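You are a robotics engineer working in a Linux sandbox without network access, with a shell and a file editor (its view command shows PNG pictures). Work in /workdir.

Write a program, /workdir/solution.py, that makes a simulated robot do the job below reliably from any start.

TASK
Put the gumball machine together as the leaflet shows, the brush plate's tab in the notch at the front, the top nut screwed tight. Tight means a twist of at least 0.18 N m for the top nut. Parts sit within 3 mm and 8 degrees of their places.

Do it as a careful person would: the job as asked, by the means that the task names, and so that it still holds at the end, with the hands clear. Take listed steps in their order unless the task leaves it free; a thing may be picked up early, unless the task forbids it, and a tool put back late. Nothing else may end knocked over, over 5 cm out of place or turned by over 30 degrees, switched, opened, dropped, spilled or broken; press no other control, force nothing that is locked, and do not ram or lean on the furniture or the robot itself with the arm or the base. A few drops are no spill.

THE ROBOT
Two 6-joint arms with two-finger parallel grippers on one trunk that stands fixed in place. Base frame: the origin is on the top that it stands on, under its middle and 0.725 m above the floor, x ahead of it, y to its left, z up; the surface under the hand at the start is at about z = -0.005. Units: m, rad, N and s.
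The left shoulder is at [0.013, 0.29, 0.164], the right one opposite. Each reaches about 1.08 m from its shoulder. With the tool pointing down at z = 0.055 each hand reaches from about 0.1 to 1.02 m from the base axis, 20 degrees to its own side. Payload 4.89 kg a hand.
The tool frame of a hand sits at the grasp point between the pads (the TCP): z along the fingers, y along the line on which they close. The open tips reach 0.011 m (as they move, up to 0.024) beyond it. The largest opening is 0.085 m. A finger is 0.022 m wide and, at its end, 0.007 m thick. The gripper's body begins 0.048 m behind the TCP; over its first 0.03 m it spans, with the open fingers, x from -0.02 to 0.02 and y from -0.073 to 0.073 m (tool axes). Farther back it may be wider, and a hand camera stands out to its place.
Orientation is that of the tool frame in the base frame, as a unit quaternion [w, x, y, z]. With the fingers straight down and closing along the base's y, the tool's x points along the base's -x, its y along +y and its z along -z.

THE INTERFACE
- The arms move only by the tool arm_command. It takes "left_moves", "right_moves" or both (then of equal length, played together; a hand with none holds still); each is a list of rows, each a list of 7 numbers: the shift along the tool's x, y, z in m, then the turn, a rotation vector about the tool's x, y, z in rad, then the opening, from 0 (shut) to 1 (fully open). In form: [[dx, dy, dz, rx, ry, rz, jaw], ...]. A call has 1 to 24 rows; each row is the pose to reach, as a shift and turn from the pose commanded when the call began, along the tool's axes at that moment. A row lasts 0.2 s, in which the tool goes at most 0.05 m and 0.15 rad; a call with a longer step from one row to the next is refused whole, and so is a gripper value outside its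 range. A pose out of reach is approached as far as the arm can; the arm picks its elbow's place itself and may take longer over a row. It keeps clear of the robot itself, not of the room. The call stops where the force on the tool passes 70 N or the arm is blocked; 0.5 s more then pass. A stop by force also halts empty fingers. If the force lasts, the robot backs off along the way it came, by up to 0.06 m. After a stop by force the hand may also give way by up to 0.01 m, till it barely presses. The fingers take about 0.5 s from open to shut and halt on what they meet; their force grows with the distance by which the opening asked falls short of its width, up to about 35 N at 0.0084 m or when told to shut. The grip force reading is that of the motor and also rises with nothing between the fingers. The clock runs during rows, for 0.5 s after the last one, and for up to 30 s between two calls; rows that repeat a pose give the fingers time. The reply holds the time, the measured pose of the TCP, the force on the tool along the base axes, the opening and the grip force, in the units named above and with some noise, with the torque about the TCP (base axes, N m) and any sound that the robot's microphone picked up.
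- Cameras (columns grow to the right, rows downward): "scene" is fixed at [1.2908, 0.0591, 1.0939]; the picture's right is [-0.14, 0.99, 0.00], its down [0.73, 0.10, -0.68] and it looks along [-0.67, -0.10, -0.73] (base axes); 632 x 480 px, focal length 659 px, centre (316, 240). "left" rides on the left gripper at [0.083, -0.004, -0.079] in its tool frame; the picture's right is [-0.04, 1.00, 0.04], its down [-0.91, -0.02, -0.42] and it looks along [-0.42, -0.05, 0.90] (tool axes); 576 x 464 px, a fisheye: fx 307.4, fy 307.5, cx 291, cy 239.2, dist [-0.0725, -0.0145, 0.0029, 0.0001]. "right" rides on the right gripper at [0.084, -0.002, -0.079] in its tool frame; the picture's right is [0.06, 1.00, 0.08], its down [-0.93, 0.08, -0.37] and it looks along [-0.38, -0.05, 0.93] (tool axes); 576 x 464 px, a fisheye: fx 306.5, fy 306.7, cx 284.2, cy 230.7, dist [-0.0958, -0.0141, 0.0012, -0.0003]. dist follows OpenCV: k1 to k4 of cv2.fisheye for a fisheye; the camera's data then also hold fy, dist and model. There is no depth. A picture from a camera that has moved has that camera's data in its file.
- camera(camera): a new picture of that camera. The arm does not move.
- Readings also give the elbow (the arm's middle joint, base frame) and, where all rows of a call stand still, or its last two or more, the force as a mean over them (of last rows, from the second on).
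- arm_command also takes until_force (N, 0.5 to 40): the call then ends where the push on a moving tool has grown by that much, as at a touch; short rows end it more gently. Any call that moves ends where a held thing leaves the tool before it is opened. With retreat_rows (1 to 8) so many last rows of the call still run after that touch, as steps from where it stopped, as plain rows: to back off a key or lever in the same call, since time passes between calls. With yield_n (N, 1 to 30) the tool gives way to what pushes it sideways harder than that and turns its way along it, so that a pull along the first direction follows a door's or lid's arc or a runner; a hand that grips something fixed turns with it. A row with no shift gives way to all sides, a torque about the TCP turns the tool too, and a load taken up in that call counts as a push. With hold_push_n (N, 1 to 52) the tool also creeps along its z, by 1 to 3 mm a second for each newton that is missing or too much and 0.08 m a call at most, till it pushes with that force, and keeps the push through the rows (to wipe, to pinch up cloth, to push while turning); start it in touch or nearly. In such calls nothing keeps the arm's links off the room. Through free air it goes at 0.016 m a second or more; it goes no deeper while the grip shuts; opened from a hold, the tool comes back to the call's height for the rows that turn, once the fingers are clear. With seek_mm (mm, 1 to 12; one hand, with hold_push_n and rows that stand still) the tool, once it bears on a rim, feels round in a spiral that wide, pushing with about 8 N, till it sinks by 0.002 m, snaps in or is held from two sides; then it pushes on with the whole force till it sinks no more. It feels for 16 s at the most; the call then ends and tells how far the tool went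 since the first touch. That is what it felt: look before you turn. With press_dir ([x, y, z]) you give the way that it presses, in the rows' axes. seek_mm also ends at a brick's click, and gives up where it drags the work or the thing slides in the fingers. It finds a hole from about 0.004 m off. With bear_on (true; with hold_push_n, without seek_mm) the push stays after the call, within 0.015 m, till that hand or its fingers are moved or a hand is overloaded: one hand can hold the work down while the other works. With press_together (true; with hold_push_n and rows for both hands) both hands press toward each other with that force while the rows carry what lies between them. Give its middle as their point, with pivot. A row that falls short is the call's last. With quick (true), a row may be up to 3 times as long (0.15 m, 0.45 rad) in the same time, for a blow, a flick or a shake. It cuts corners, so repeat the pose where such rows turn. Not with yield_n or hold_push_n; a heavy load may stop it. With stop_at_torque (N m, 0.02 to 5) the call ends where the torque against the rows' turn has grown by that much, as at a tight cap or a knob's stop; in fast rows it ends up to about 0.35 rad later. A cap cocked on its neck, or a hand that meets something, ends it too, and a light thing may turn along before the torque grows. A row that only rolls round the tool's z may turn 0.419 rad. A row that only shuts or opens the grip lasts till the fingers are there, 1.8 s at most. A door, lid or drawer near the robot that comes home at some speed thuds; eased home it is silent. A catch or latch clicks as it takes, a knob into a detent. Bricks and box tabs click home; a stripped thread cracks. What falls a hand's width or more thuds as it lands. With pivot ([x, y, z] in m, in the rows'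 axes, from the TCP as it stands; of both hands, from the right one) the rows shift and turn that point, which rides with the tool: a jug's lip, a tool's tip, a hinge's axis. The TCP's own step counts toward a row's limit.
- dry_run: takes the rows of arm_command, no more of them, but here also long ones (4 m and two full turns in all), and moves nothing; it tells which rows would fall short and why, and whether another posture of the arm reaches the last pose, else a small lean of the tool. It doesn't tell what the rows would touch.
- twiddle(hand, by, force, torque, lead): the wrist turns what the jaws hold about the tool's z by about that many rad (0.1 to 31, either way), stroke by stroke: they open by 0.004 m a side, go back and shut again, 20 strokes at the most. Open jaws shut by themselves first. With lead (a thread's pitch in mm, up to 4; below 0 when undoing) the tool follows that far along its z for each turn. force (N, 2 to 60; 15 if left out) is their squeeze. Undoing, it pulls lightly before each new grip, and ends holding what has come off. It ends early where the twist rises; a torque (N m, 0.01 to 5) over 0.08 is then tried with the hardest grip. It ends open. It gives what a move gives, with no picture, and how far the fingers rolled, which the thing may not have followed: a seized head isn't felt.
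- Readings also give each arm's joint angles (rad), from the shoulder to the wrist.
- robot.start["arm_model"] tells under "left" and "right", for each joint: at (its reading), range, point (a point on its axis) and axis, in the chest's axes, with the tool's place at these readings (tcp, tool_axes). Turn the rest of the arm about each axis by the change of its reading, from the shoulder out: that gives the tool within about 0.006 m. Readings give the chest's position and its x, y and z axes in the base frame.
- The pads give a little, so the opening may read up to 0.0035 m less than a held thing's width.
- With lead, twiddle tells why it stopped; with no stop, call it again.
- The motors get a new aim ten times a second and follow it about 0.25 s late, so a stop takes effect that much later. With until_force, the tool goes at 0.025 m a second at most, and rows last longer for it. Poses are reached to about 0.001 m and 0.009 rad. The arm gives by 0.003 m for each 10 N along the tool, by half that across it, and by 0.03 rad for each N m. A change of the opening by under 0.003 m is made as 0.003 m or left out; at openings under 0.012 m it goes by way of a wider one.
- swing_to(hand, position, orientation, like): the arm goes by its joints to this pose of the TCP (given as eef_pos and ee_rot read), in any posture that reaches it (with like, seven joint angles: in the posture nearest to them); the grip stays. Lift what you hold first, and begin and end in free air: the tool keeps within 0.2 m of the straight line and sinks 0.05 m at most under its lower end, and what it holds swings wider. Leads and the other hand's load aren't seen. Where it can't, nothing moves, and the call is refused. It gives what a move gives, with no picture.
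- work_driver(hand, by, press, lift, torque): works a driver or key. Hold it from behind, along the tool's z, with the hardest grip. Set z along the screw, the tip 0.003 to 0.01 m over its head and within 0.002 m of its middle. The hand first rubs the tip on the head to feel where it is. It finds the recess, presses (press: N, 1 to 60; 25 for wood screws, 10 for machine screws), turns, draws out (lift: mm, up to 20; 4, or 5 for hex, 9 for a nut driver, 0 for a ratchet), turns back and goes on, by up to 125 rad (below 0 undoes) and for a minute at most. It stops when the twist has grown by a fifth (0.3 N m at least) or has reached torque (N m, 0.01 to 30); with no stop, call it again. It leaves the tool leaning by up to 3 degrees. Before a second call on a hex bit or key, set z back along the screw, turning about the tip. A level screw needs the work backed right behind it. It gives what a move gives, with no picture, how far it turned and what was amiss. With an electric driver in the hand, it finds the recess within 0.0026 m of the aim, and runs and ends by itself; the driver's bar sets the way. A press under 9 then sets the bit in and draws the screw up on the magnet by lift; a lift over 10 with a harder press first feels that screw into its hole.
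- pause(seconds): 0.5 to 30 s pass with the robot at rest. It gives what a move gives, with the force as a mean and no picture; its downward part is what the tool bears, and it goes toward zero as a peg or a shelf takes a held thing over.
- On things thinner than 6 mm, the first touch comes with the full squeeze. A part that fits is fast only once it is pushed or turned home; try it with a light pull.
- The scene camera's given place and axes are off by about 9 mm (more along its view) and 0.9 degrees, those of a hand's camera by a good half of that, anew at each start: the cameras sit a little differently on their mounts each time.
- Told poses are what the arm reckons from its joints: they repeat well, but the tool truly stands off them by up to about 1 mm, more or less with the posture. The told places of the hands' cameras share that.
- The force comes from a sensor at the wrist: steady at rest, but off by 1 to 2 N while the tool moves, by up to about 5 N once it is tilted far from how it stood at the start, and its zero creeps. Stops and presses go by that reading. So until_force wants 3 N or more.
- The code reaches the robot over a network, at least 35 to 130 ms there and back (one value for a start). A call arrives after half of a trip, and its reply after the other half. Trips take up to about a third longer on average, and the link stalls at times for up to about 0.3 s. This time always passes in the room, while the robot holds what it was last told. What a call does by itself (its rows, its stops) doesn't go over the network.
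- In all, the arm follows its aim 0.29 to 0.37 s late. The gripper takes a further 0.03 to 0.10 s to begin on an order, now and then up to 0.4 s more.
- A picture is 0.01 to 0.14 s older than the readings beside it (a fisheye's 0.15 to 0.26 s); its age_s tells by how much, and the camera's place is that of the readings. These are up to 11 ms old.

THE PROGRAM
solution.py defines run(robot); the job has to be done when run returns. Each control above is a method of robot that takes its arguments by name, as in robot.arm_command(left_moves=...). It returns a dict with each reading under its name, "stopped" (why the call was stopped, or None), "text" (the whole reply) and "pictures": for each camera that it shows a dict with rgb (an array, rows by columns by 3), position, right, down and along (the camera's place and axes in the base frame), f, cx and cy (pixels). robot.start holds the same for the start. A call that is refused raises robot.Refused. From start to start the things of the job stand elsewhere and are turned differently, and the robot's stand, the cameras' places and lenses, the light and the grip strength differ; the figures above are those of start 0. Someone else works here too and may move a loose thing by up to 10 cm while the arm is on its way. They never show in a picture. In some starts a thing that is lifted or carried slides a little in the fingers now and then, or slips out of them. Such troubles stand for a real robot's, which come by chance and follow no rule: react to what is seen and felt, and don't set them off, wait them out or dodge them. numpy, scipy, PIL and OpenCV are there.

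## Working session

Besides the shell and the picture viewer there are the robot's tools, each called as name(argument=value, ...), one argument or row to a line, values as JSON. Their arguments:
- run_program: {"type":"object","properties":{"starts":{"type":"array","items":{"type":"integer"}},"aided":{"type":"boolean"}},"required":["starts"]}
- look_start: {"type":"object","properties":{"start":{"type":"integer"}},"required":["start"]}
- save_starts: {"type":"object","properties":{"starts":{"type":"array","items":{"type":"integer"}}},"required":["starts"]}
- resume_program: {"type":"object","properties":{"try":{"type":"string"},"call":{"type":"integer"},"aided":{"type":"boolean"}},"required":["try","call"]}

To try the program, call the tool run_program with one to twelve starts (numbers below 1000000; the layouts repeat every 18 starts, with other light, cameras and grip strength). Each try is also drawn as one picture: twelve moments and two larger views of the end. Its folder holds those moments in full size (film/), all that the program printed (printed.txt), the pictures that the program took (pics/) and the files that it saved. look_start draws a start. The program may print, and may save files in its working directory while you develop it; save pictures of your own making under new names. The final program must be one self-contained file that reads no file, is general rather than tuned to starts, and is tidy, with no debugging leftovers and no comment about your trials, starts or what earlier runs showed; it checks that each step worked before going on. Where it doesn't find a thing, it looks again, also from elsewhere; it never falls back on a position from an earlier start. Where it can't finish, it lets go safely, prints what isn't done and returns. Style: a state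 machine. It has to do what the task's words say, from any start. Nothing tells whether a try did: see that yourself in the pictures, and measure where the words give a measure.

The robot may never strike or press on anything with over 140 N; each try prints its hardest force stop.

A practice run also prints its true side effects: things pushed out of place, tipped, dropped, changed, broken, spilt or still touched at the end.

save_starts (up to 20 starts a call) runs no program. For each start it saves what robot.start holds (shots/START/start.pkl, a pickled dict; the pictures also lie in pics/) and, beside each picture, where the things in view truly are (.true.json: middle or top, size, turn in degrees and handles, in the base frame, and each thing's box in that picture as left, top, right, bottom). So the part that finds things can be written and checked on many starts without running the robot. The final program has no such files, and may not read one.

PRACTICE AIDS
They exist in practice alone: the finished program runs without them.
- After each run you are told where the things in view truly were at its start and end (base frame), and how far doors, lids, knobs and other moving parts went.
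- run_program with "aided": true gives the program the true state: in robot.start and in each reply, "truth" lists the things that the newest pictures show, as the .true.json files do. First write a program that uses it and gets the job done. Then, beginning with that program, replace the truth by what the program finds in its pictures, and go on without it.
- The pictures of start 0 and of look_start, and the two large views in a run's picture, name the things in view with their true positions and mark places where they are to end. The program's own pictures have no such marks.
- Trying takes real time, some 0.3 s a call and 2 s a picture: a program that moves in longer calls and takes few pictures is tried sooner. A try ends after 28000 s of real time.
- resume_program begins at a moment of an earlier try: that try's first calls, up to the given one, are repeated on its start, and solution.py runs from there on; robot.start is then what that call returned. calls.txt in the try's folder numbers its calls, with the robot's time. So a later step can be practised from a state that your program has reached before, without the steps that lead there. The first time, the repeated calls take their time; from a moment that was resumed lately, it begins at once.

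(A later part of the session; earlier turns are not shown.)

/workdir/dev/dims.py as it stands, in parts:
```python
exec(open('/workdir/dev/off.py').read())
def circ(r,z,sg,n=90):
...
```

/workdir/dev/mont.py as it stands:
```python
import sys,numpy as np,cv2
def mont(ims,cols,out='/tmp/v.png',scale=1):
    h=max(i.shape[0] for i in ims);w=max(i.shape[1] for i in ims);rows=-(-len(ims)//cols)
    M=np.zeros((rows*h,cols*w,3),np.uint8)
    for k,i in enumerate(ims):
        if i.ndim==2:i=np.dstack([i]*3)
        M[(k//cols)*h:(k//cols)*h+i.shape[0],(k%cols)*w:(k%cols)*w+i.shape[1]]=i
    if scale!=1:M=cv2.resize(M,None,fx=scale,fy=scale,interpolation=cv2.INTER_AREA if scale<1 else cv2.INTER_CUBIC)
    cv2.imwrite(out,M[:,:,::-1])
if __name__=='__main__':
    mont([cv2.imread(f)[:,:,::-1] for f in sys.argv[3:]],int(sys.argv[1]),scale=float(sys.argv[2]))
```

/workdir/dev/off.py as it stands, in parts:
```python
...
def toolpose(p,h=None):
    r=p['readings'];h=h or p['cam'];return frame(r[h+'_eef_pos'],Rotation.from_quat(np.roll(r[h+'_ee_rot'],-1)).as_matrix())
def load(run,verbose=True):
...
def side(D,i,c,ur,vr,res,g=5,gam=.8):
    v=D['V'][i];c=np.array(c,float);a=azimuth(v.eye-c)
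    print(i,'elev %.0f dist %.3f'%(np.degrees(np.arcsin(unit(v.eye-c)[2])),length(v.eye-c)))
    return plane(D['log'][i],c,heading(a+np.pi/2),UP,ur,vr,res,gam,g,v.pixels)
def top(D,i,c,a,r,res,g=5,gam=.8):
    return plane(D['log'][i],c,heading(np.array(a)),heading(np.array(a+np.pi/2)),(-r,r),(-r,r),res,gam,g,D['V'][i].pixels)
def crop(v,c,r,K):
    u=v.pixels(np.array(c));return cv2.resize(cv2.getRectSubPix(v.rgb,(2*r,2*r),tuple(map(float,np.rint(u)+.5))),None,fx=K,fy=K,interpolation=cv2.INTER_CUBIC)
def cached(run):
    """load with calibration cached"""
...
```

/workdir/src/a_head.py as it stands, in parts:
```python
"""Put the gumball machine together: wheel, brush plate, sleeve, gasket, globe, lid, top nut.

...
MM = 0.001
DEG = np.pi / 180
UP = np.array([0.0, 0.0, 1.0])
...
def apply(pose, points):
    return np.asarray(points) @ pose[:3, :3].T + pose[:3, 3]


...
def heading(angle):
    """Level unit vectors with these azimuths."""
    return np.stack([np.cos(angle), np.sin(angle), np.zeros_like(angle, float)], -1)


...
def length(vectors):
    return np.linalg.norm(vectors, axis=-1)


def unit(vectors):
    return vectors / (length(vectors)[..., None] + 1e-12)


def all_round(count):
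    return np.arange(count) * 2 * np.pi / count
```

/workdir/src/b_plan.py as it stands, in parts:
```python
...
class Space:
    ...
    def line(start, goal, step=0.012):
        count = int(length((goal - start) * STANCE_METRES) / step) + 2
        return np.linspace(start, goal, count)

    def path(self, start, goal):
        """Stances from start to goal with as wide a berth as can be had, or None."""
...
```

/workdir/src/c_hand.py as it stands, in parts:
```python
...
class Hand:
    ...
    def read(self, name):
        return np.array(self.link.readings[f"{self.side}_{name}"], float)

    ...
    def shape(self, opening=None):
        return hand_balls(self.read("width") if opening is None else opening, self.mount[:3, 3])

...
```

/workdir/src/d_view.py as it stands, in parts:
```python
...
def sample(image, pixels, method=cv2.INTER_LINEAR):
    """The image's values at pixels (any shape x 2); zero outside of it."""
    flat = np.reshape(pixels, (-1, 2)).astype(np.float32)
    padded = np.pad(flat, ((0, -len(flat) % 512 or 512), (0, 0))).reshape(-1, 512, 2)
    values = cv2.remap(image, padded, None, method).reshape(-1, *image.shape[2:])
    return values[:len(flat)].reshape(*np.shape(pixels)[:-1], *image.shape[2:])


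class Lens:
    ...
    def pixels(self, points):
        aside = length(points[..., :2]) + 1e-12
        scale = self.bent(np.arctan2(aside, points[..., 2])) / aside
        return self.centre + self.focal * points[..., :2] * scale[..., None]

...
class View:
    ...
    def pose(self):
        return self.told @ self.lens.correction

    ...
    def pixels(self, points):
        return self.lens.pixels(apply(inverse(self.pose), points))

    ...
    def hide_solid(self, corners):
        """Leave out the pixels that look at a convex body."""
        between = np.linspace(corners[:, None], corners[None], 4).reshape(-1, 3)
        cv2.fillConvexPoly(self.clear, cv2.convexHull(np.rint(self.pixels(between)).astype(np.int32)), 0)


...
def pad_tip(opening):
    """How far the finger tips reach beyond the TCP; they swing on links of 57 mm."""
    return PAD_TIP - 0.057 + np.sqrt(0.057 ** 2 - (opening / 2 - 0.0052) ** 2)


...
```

View /tmp/v.png

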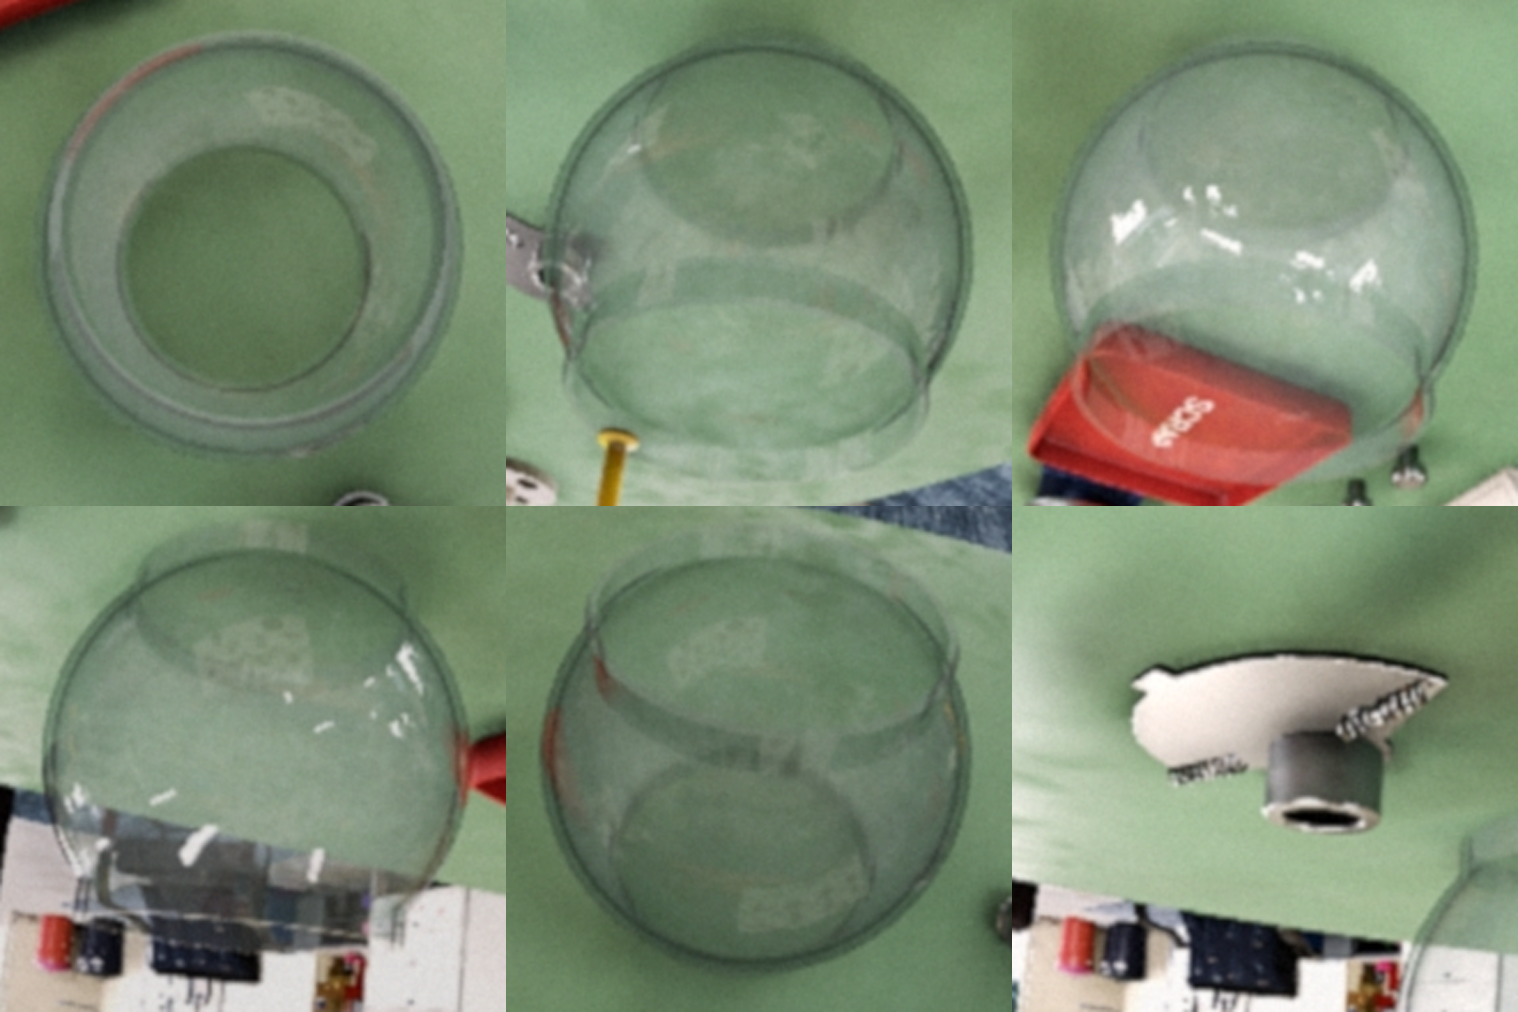

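```bash
cd /workdir; cat >> dev/off.py <<'E'
AROUND=[os.path.basename(d) for d in sorted(glob.glob('/workdir/runs/009_*')+glob.glob('/workdir/runs/010_*'))]
def true_scale(D): return D['things']['gumball machine base']['size'][2]/.227
E
cat > /tmp/a.py <<'E'
exec(open('/workdir/dev/off.py').read())
import matplotlib;matplotlib.use('Agg');import matplotlib.pyplot as plt
def prof(v,c,k):
    d=v.eye-c;L=length(d);n=d/L;u=unit(np.cross(n,[0.1,.2,1]));w=np.cross(n,u);a=all_round(180);R=np.arange(54,76,.25)*MM*k
    P=c+(R**2/L)[:,None,None]*n+(R*np.sqrt(1-(R/L)**2))[:,None,None]*(np.cos(a)[:,None]*u+np.sin(a)[:,None]*w)
    S=sample(v.rgb.astype(np.float32),v.pixels(P));S=S-S[-8:].mean(0);return R/k*1e3,np.median(S,1),L
fig,ax=plt.subplots(4,4,figsize=(15,11));ax=iter(ax.flat)
D=cached('006');g=np.array(D['things']['globe']['centre'])
for i in (34,35,36,37,38,39):
    R,S,L=prof(D['V'][i],g,1);a=next(ax);[a.plot(R,S[:,j],c) for j,c in enumerate('rgb')];a.set_title(f'{i} {L:.2f}');a.grid()
for n,r in enumerate(AROUND):
    D=cached(r);g=np.array(D['things']['globe']['centre'])
    if n%2: continue
    v=max(D['V'][1:-1],key=lambda v:unit(g-v.eye)@v.pose[:3,2]-length(g-v.eye))
    R,S,L=prof(v,g,true_scale(D));a=next(ax);[a.plot(R,S[:,j],c) for j,c in enumerate('rgb')];a.set_title(f'{r} {L:.2f}');a.grid()
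plt.tight_layout();plt.savefig('/tmp/v.png',dpi=80)
E
python3 /tmp/a.py 2>&1 | awk '{printf "%s %s %s; ", $1,$2,$3}'
```

```text
Traceback (most recent; File "/tmp/a.py", line; import matplotlib;matplotlib.use('Agg');import matplotlib.pyplot; ^^^^^^^^^^^^^^^^^  ; ModuleNotFoundError: No module; 
```

View /tmp/v.png

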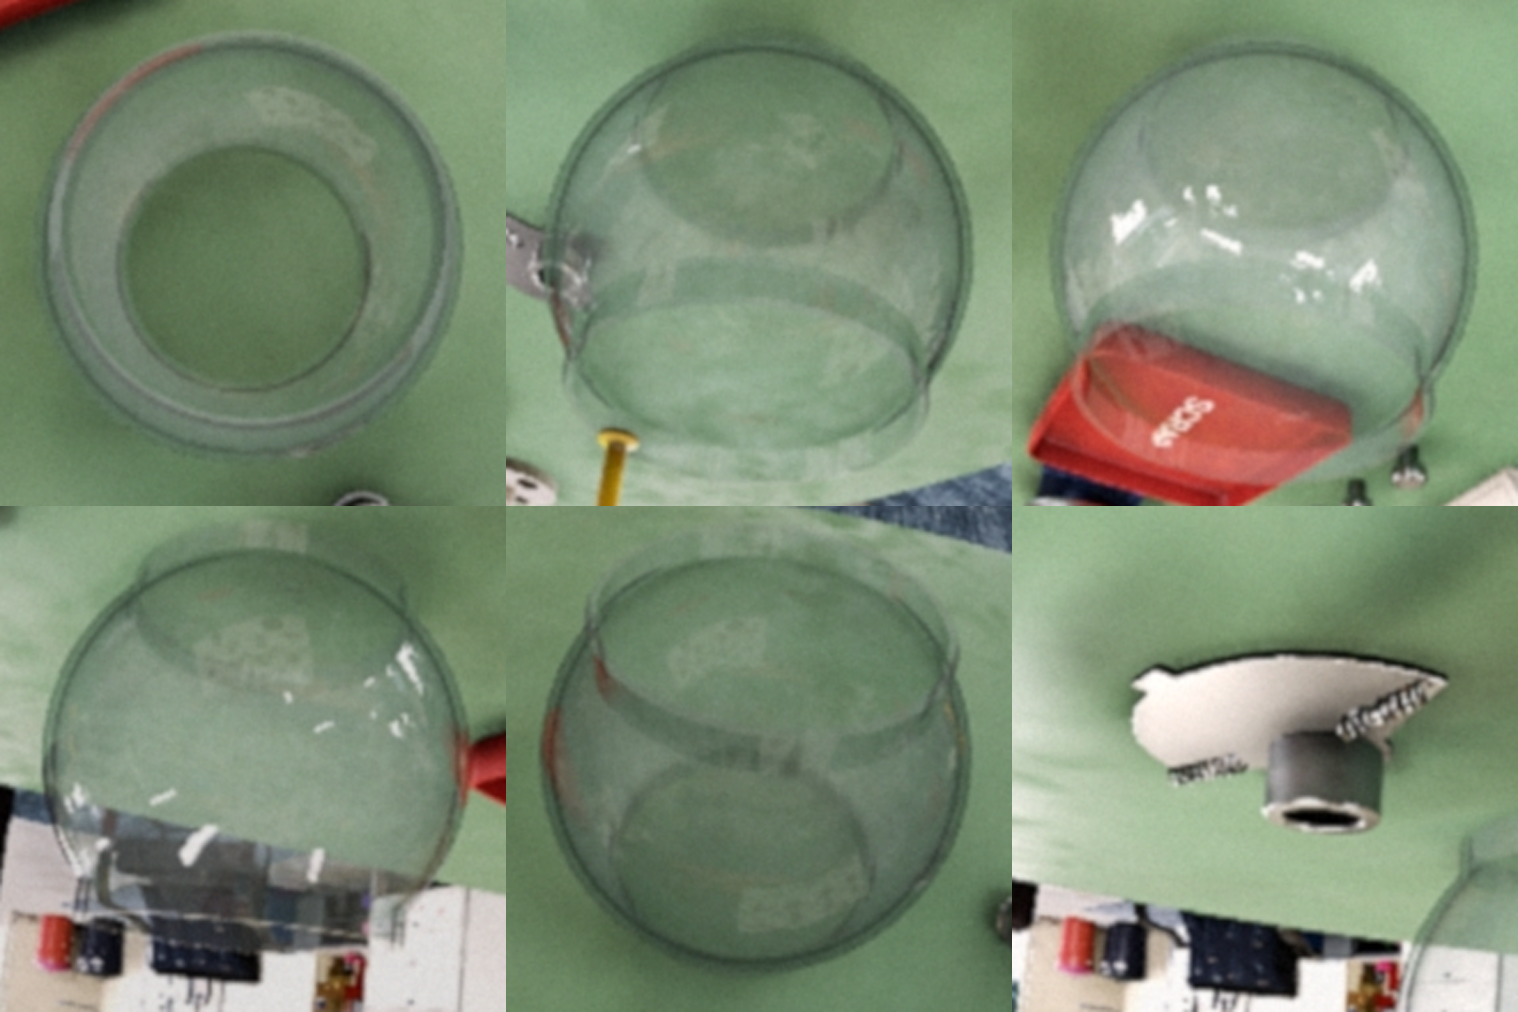

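```bash
cd /workdir; cat >> dev/off.py <<'E'
def plot(x,Y,title='',step=2,w=300,h=200):
    im=np.full((h,w,3),255,np.uint8);Y=np.reshape(Y,(len(x),-1));lo,hi=Y.min(),Y.max();X=lambda x_:(x_-x[0])/(x[-1]-x[0])*(w-10)+5
    for t in np.arange(np.ceil(x[0]/step)*step,x[-1],step): cv2.line(im,(int(X(t)),14),(int(X(t)),h-12),(215,215,215));cv2.putText(im,'%g'%t,(int(X(t))-7,h-2),0,.33,(0,0,0))
    for j in range(Y.shape[1]): cv2.polylines(im,[np.c_[X(x),h-14-(Y[:,j]-lo)/(hi-lo+1e-9)*(h-30)].astype(np.int32)],False,[(255,0,0),(0,160,0),(0,0,255),(0,0,0)][j%4],1,cv2.LINE_AA)
    cv2.putText(im,f'{title} [{lo:.0f},{hi:.0f}]',(4,11),0,.4,(0,0,0));return im
E
cat > /tmp/a.py <<'E'
exec(open('/workdir/dev/off.py').read())
def prof(v,c,k):
    d=v.eye-c;L=length(d);n=d/L;u=unit(np.cross(n,[0.1,.2,1]));w=np.cross(n,u);a=all_round(180);R=np.arange(54,76,.25)*MM*k
    P=c+(R**2/L)[:,None,None]*n+(R*np.sqrt(1-(R/L)**2))[:,None,None]*(np.cos(a)[:,None]*u+np.sin(a)[:,None]*w)
    S=sample(v.rgb.astype(np.float32),v.pixels(P));S=S-S[-8:].mean(0);return R/k*1e3,np.median(S,1),L
D=cached('006');g=np.array(D['things']['globe']['centre']);ims=[]
for i in (34,35,36,37,38,39):
    R,S,L=prof(D['V'][i],g,1);ims.append(plot(R,S,f'{i} {L:.2f}'))
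for n,r in enumerate(AROUND):
    D=cached(r);g=np.array(D['things']['globe']['centre'])
    if n%2: continue
    v=max(D['V'][1:-1],key=lambda v:unit(g-v.eye)@v.pose[:3,2]-length(g-v.eye))
    R,S,L=prof(v,g,true_scale(D));ims.append(plot(R,S,f'{r} {L:.2f}'))
mont(ims,4)
E
python3 /tmp/a.py 2>&1 | awk '{printf "%s %s %s; ", $1,$2,$3}'
```

```text
left 8856 0.6875; right 1381 0.8; left 6430 0.8; right 1050 0.6875; left 5625 0.825; right 1347 0.6125; left 8546 0.6875; right 1895 0.7; left 3906 0.6; right 4729 0.6125; left 7525 0.8; right 1027 0.575; left 5288 0.675; right 5518 0.6875; left 1871 0.8125; right 13635 0.8375; left 4323 0.8; right 1054 0.8125; Traceback (most recent; File "/tmp/a.py", line; R,S,L=prof(v,g,true_scale(D));ims.append(plot(R,S,f'{r} {L:.2f}')) ; ~~~~~~~~~~^^^  ; File "<string>", line; KeyError: 'gumball machine; 
```

View /tmp/v.png

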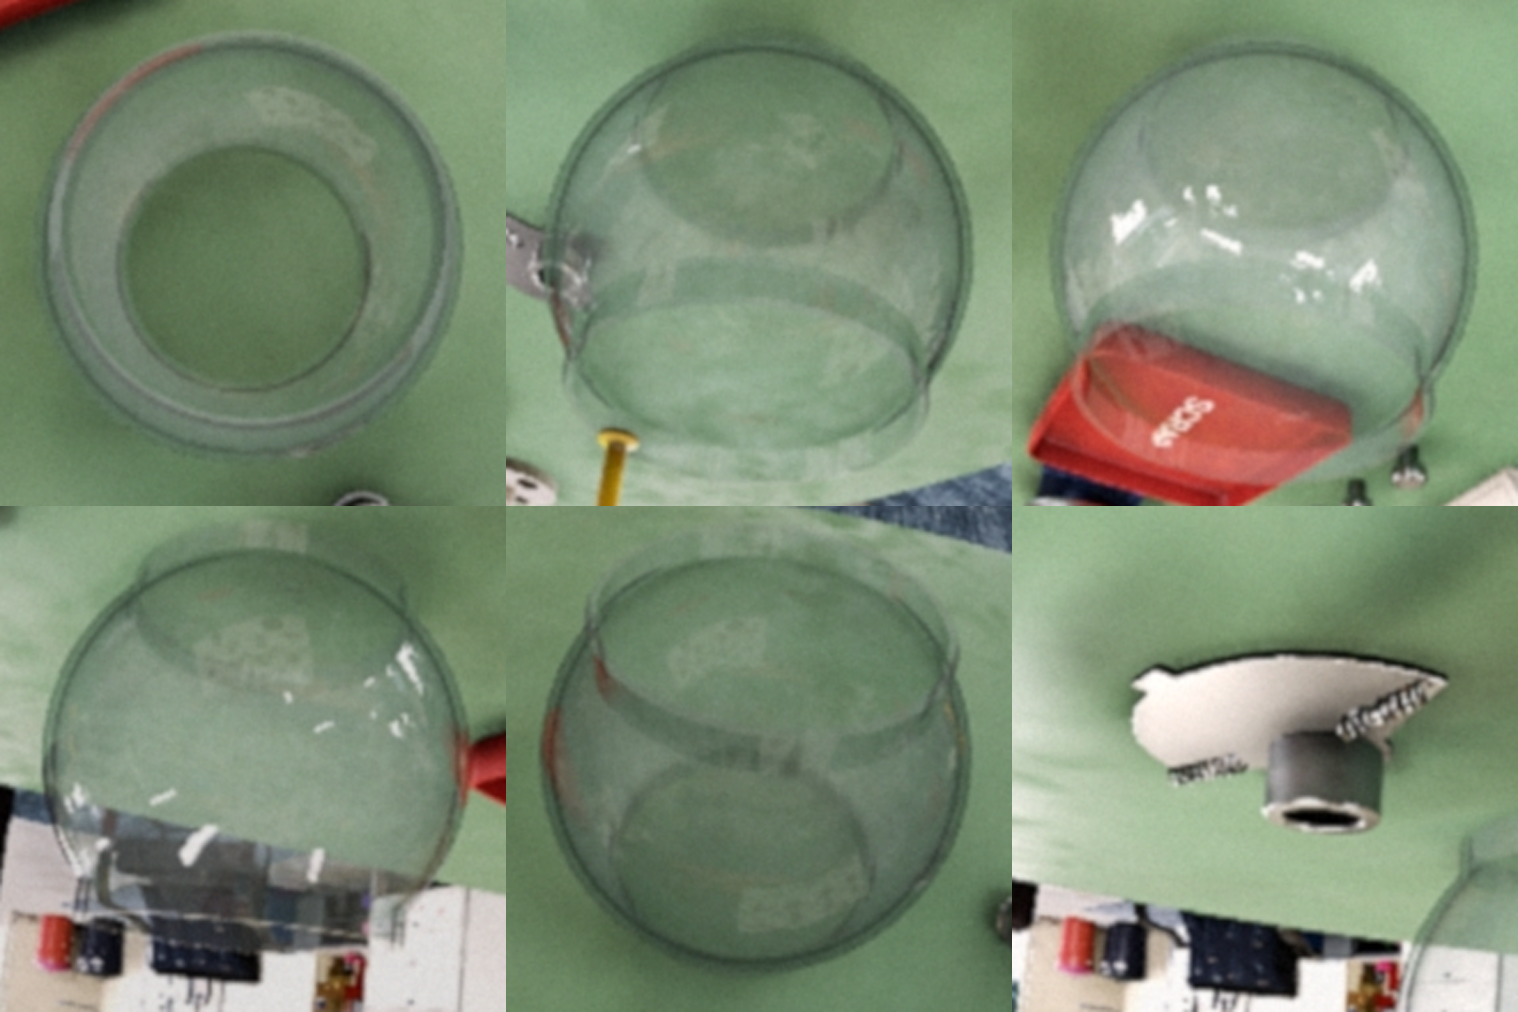

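```bash
cd /workdir; cat > dev/mktruth.py <<'E'
import pickle,glob,json,re,numpy as np
T={k:{} for k in range(18)}
def add(n,t):
    k=t['name']
    if k in('leaflet','thumb nut'): k+=str(np.round(t['centre'][:2],2).tolist())
    T[n%18].setdefault(k,t)
for f in glob.glob('/workdir/shots/*/pics/*.true.json'):
    for t in json.load(open(f))['things']: add(int(f.split('/')[3]),t)
for f in glob.glob('/workdir/runs/0[01]*/log.pkl'):
    if int(f.split('/')[3][:3])>10: continue
    D=pickle.load(open(f,'rb'));n=int(re.search(r'start(\d+)',f)[1])
    if not isinstance(D,dict) or 'things' not in D: continue
    for t in [*D['things'].values(),*D['leaf'].values()]: add(n,t)
json.dump(T,open('/workdir/dev/truth.json','w'))
for k,v in T.items(): print(k,len(v),sum('leaflet' in n for n in v),'gumball machine base' in v,end=' | ')
E
python3 dev/mktruth.py; python3 - <<'E'
s=open('/workdir/dev/off.py').read()
s=s.replace("def true_scale(D): return D['things']['gumball machine base']['size'][2]/.227",'''import json,re
TRUTH=json.load(open('/workdir/dev/truth.json'))
def truth(run): return TRUTH[str(int(re.search(r'start(\\d+)',glob.glob(f'/workdir/runs/{run}*')[0])[1])%18)]
def true_scale(run): return truth(run)['globe']['size'][0]/.134''')
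open('/workdir/dev/off.py','w').write(s)
E
sed -i "s/true_scale(D)/true_scale(r)/; s/D=cached(r);g=np.array(D\['things'\]/D=cached(r);g=np.array(truth(r)/" /tmp/a.py; rm /tmp/v.png; python3 /tmp/a.py 2>&1 | awk '{printf "%s %s %s; ", $1,$2,$3}'
```

```text
0 9 1 True | 1 9 1 True | 2 9 1 True | 3 9 1 True | 4 12 1 True | 5 9 1 True | 6 15 2 True | 7 13 1 False | 8 15 2 True | 9 9 1 True | 10 11 1 True | 11 13 1 True | 12 12 1 True | 13 13 1 True | 14 9 1 True | 15 12 0 True | 16 15 1 True | 17 13 1 True | left 5688 0.8125; right 1044 0.7; left 2067 0.8; right 4008 0.525; left 3844 0.6875; right 5697 0.6875; left 2141 0.6375; right 1037 0.825; left 5932 0.6875; right 4150 0.7; left 5194 0.825; right 2020 0.675; left 3781 0.65; right 1407 0.8; left 2896 0.8; right 10969 0.8125; left 2650 0.6875; right 4098 0.7; left 3305 0.6875; right 1564 0.8; 
```

View /tmp/v.png

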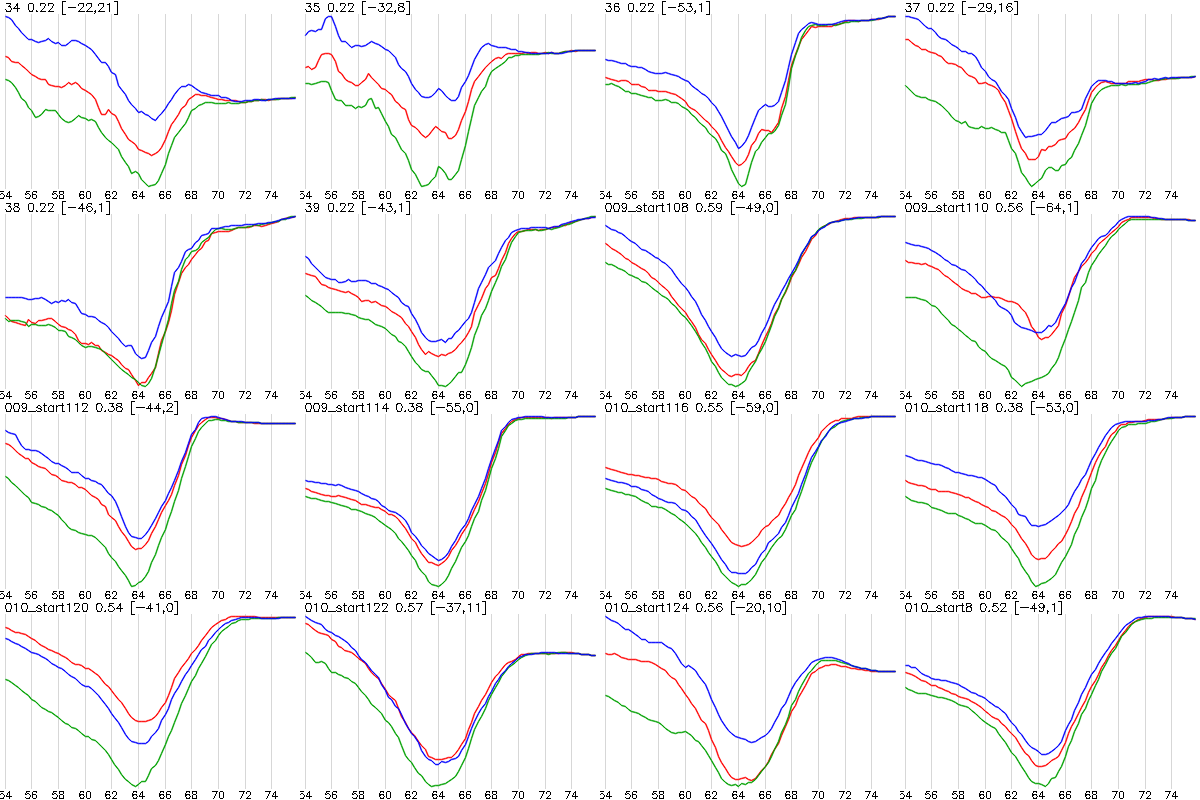

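```bash
cd /workdir; rm -f /tmp/v.png; cat > /tmp/a.py <<'E'
exec(open('/workdir/dev/off.py').read())
E=cached('008');t=E['things']['gumball machine base'];a=(t['yaw']-90)*DEG;c=np.array(t['centre'])-.0063*heading(np.array(a));c[2]=-.006
ims=[top(E,32,c+.094*UP,a,90,.36,10),top(E,38,c+.227*UP,a,45,.18,10)]+[side(E,i,c,(-90,90),(-40,140),.36,10) for i in(34,35,36)]+[side(E,36,c,(-20,20),(200,240),.08,5)]
mont(ims,3)
E
python3 /tmp/a.py
```

```text
34 elev 54 dist 0.330
35 elev 56 dist 0.323
36 elev 38 dist 0.300
36 elev 38 dist 0.300
```

View /tmp/v.png

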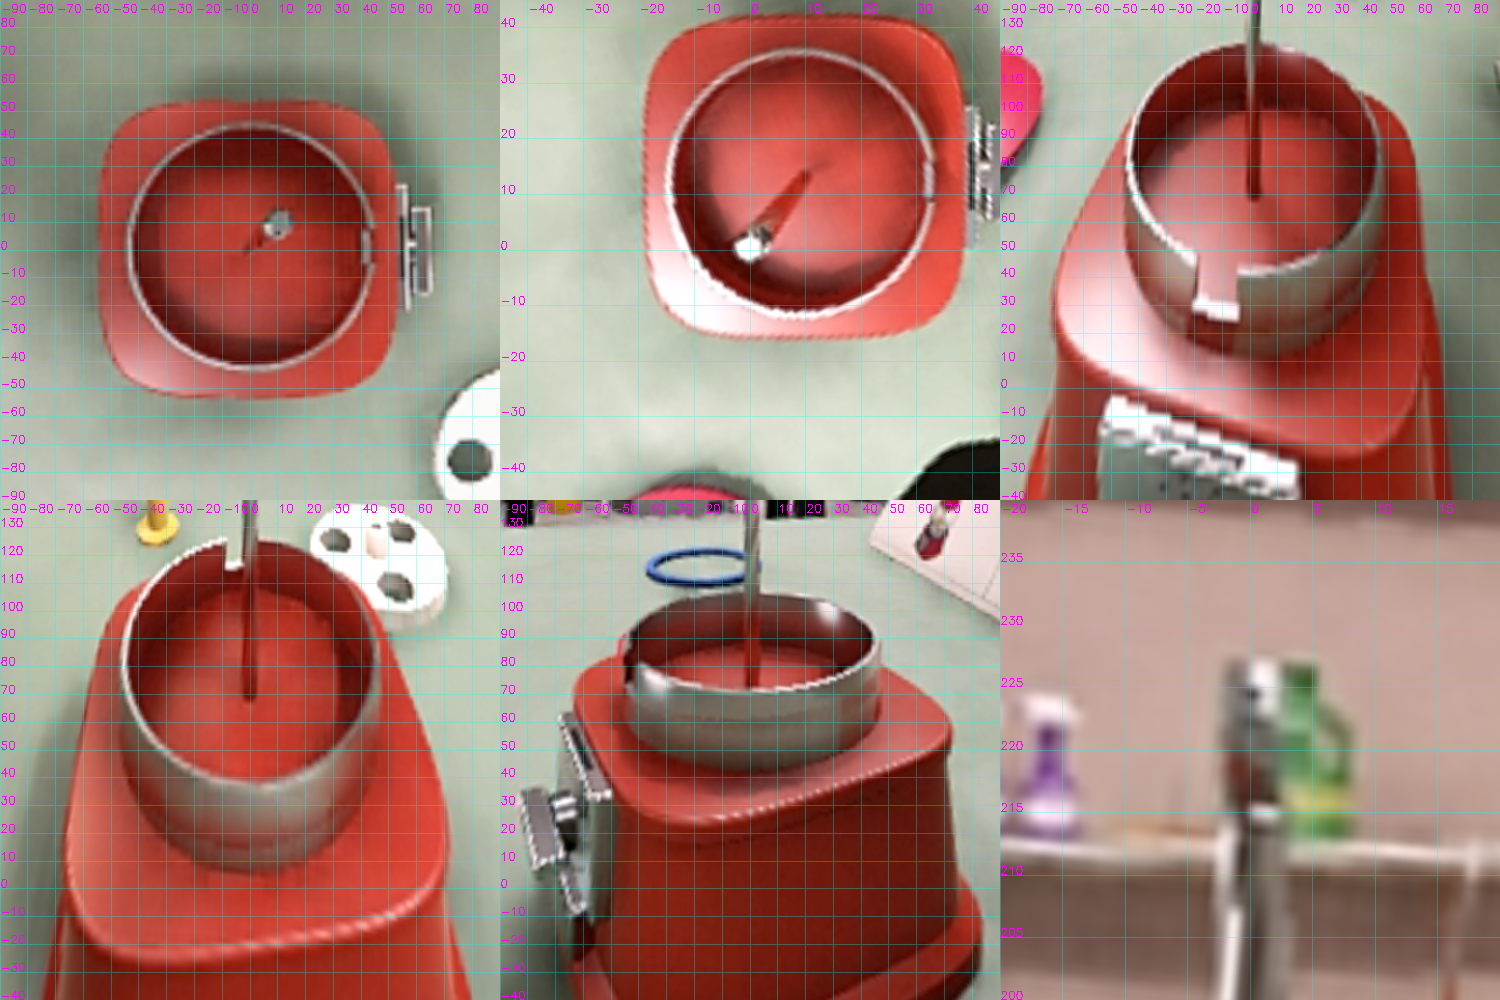

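```bash
cd /workdir; rm -f /tmp/v.png; cat > /tmp/a.py <<'E'
exec(open('/workdir/dev/off.py').read())
best=[]
for r in AROUND+['006','008']:
    D=cached(r);T=truth(r)
    for n,t in T.items():
        if 'leaflet' not in n or length(np.subtract(t['centre'],T['gasket']['centre']))>.6: continue
        c=np.array(t['centre']);a=t['yaw']*DEG;u=heading(np.array(a));f=heading(np.array(a-np.pi/2));W,_,H=t['size']
        p0=c-UP*H/2+.229*W*f;up=unit(-.364*f+.632*UP);nn=np.cross(u,up);mid=p0+up*.365*W
        for i,v in enumerate(D['V']):
            d=v.eye-mid;q=v.lens.focal[0]/length(d)*abs(unit(d)@nn)*(unit(-d)@v.pose[:3,2]>.85)*(d@f>0)
            g=p0+np.linspace(-.5,.5,760)[None,:,None]*W*u+np.linspace(.73,0,555)[:,None,None]*W*up
            if q>600: best.append((q,r,i,sample(v.rgb,v.pixels(g),cv2.INTER_CUBIC)))
best.sort(key=lambda b:-b[0]);print([b[:3] for b in best[:4]]);mont([b[3] for b in best[:4]],2)
E
python3 /tmp/a.py
```

```text
[(np.float64(622.8410603229885), '010_start122', 11), (np.float64(606.2994427921429), '009_start110', 11)]
```

View /tmp/v.png

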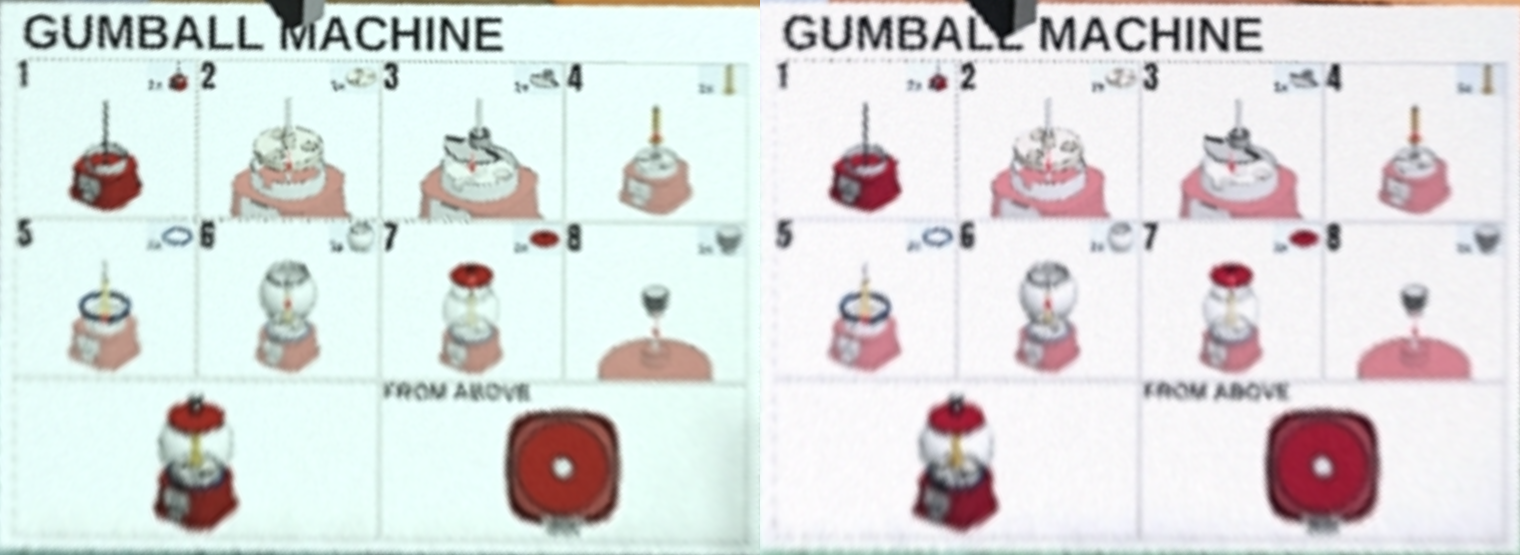

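```bash
cd /workdir; rm -f /tmp/v.png; cat > /tmp/a.py <<'E'
exec(open('/workdir/dev/off.py').read())
ims=[]
for r in AROUND:
    D=cached(r);T=truth(r)
    for n in('brush plate','top nut'):
        g=np.array(T[n]['centre']);V=[v for v in D['V'][1:-1] if sample(v.clear*(cv2.blur(v.rgb.max(2),(15,15))>60),v.pixels(g)[None])[0]]
        V=sorted(V,key=lambda v:length(g-v.eye));V=[V[0],V[len(V)//3],V[2*len(V)//3]]
        for v in V:
            im=crop(v,g,21,2.8);cv2.putText(im,'%.2f'%length(g-v.eye),(0,10),0,.35,(255,255,0));ims.append(im)
mont(ims,12)
E
python3 /tmp/a.py
```

```text
(no output)
```

View /tmp/v.png

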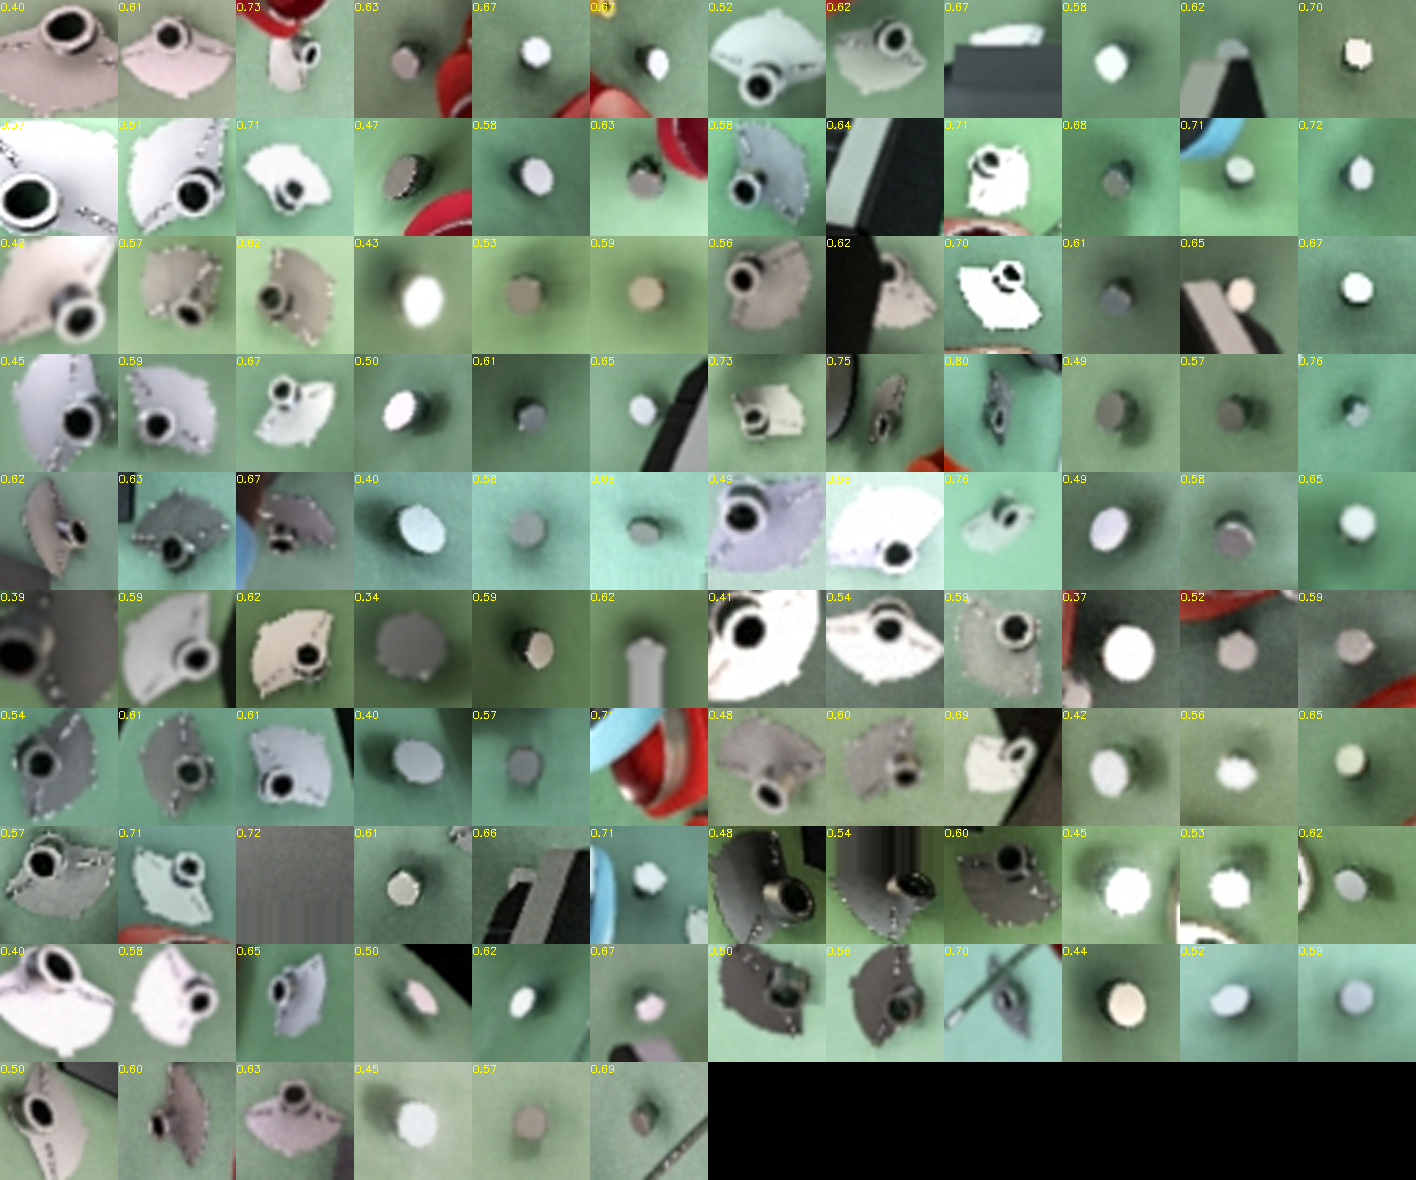

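```bash
cd /workdir; rm -f /tmp/v.png; cat > /tmp/a.py <<'E'
exec(open('/workdir/dev/off.py').read())
E=cached('008');D=cached('006')
def hand_solids(opening):
    half, tip = opening / 2, pad_tip(opening)
    pad = (0.0115, [(half - 0.0005, tip + 0.0005), (half + 0.008, tip + 0.0005), (half + 0.014, tip - 0.005),
                    (half + 0.014, tip - 0.04), (half - 0.0005, tip - 0.04)])
    link = (0.02, [(half + 0.003, tip - 0.037), (half + 0.03, tip - 0.037), (0.078, -0.06), (0.005, -0.06)])
    palm = (0.026, [(0, -0.047), (0.03, -0.047), (0.06, -0.08), (0, -0.08)])
    return [np.array([(x, side * y, z) for x in (-depth, depth) for y, z in corners])
            for depth, corners in (pad, link, palm) for side in (1, -1)]
ims=[]
for i in (20,14,16,19):
    v=E['V'][i];p=E['log'][i];im=v.rgb.copy();T=toolpose(p)
    for s in hand_solids(p['readings']['right_width']): v.hide_solid(apply(T,s))
    im=(255*(im/255)**.6).astype(np.uint8);im=cv2.resize(im,None,fx=1.3,fy=1.3);m=cv2.resize(v.clear,None,fx=1.3,fy=1.3)
    cv2.drawContours(im,cv2.findContours(m,cv2.RETR_LIST,cv2.CHAIN_APPROX_NONE)[0],-1,(255,0,255));ims.append(im[300:])
t=D['things']['brush plate'];a=(t['yaw']-90)*DEG;c=np.array(t['centre'])-.0165*heading(np.array(a));c[2]=-.005+.0015
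ims+=[cv2.rotate(top(D,i,c,a,50,.134,5)[:,250:],cv2.ROTATE_90_COUNTERCLOCKWISE) for i in (24,25)]
mont([np.vstack([i[:,:746] for i in ims[k::2]]) for k in(0,1)],2)
E
python3 /tmp/a.py
```

```text
(no output)
```

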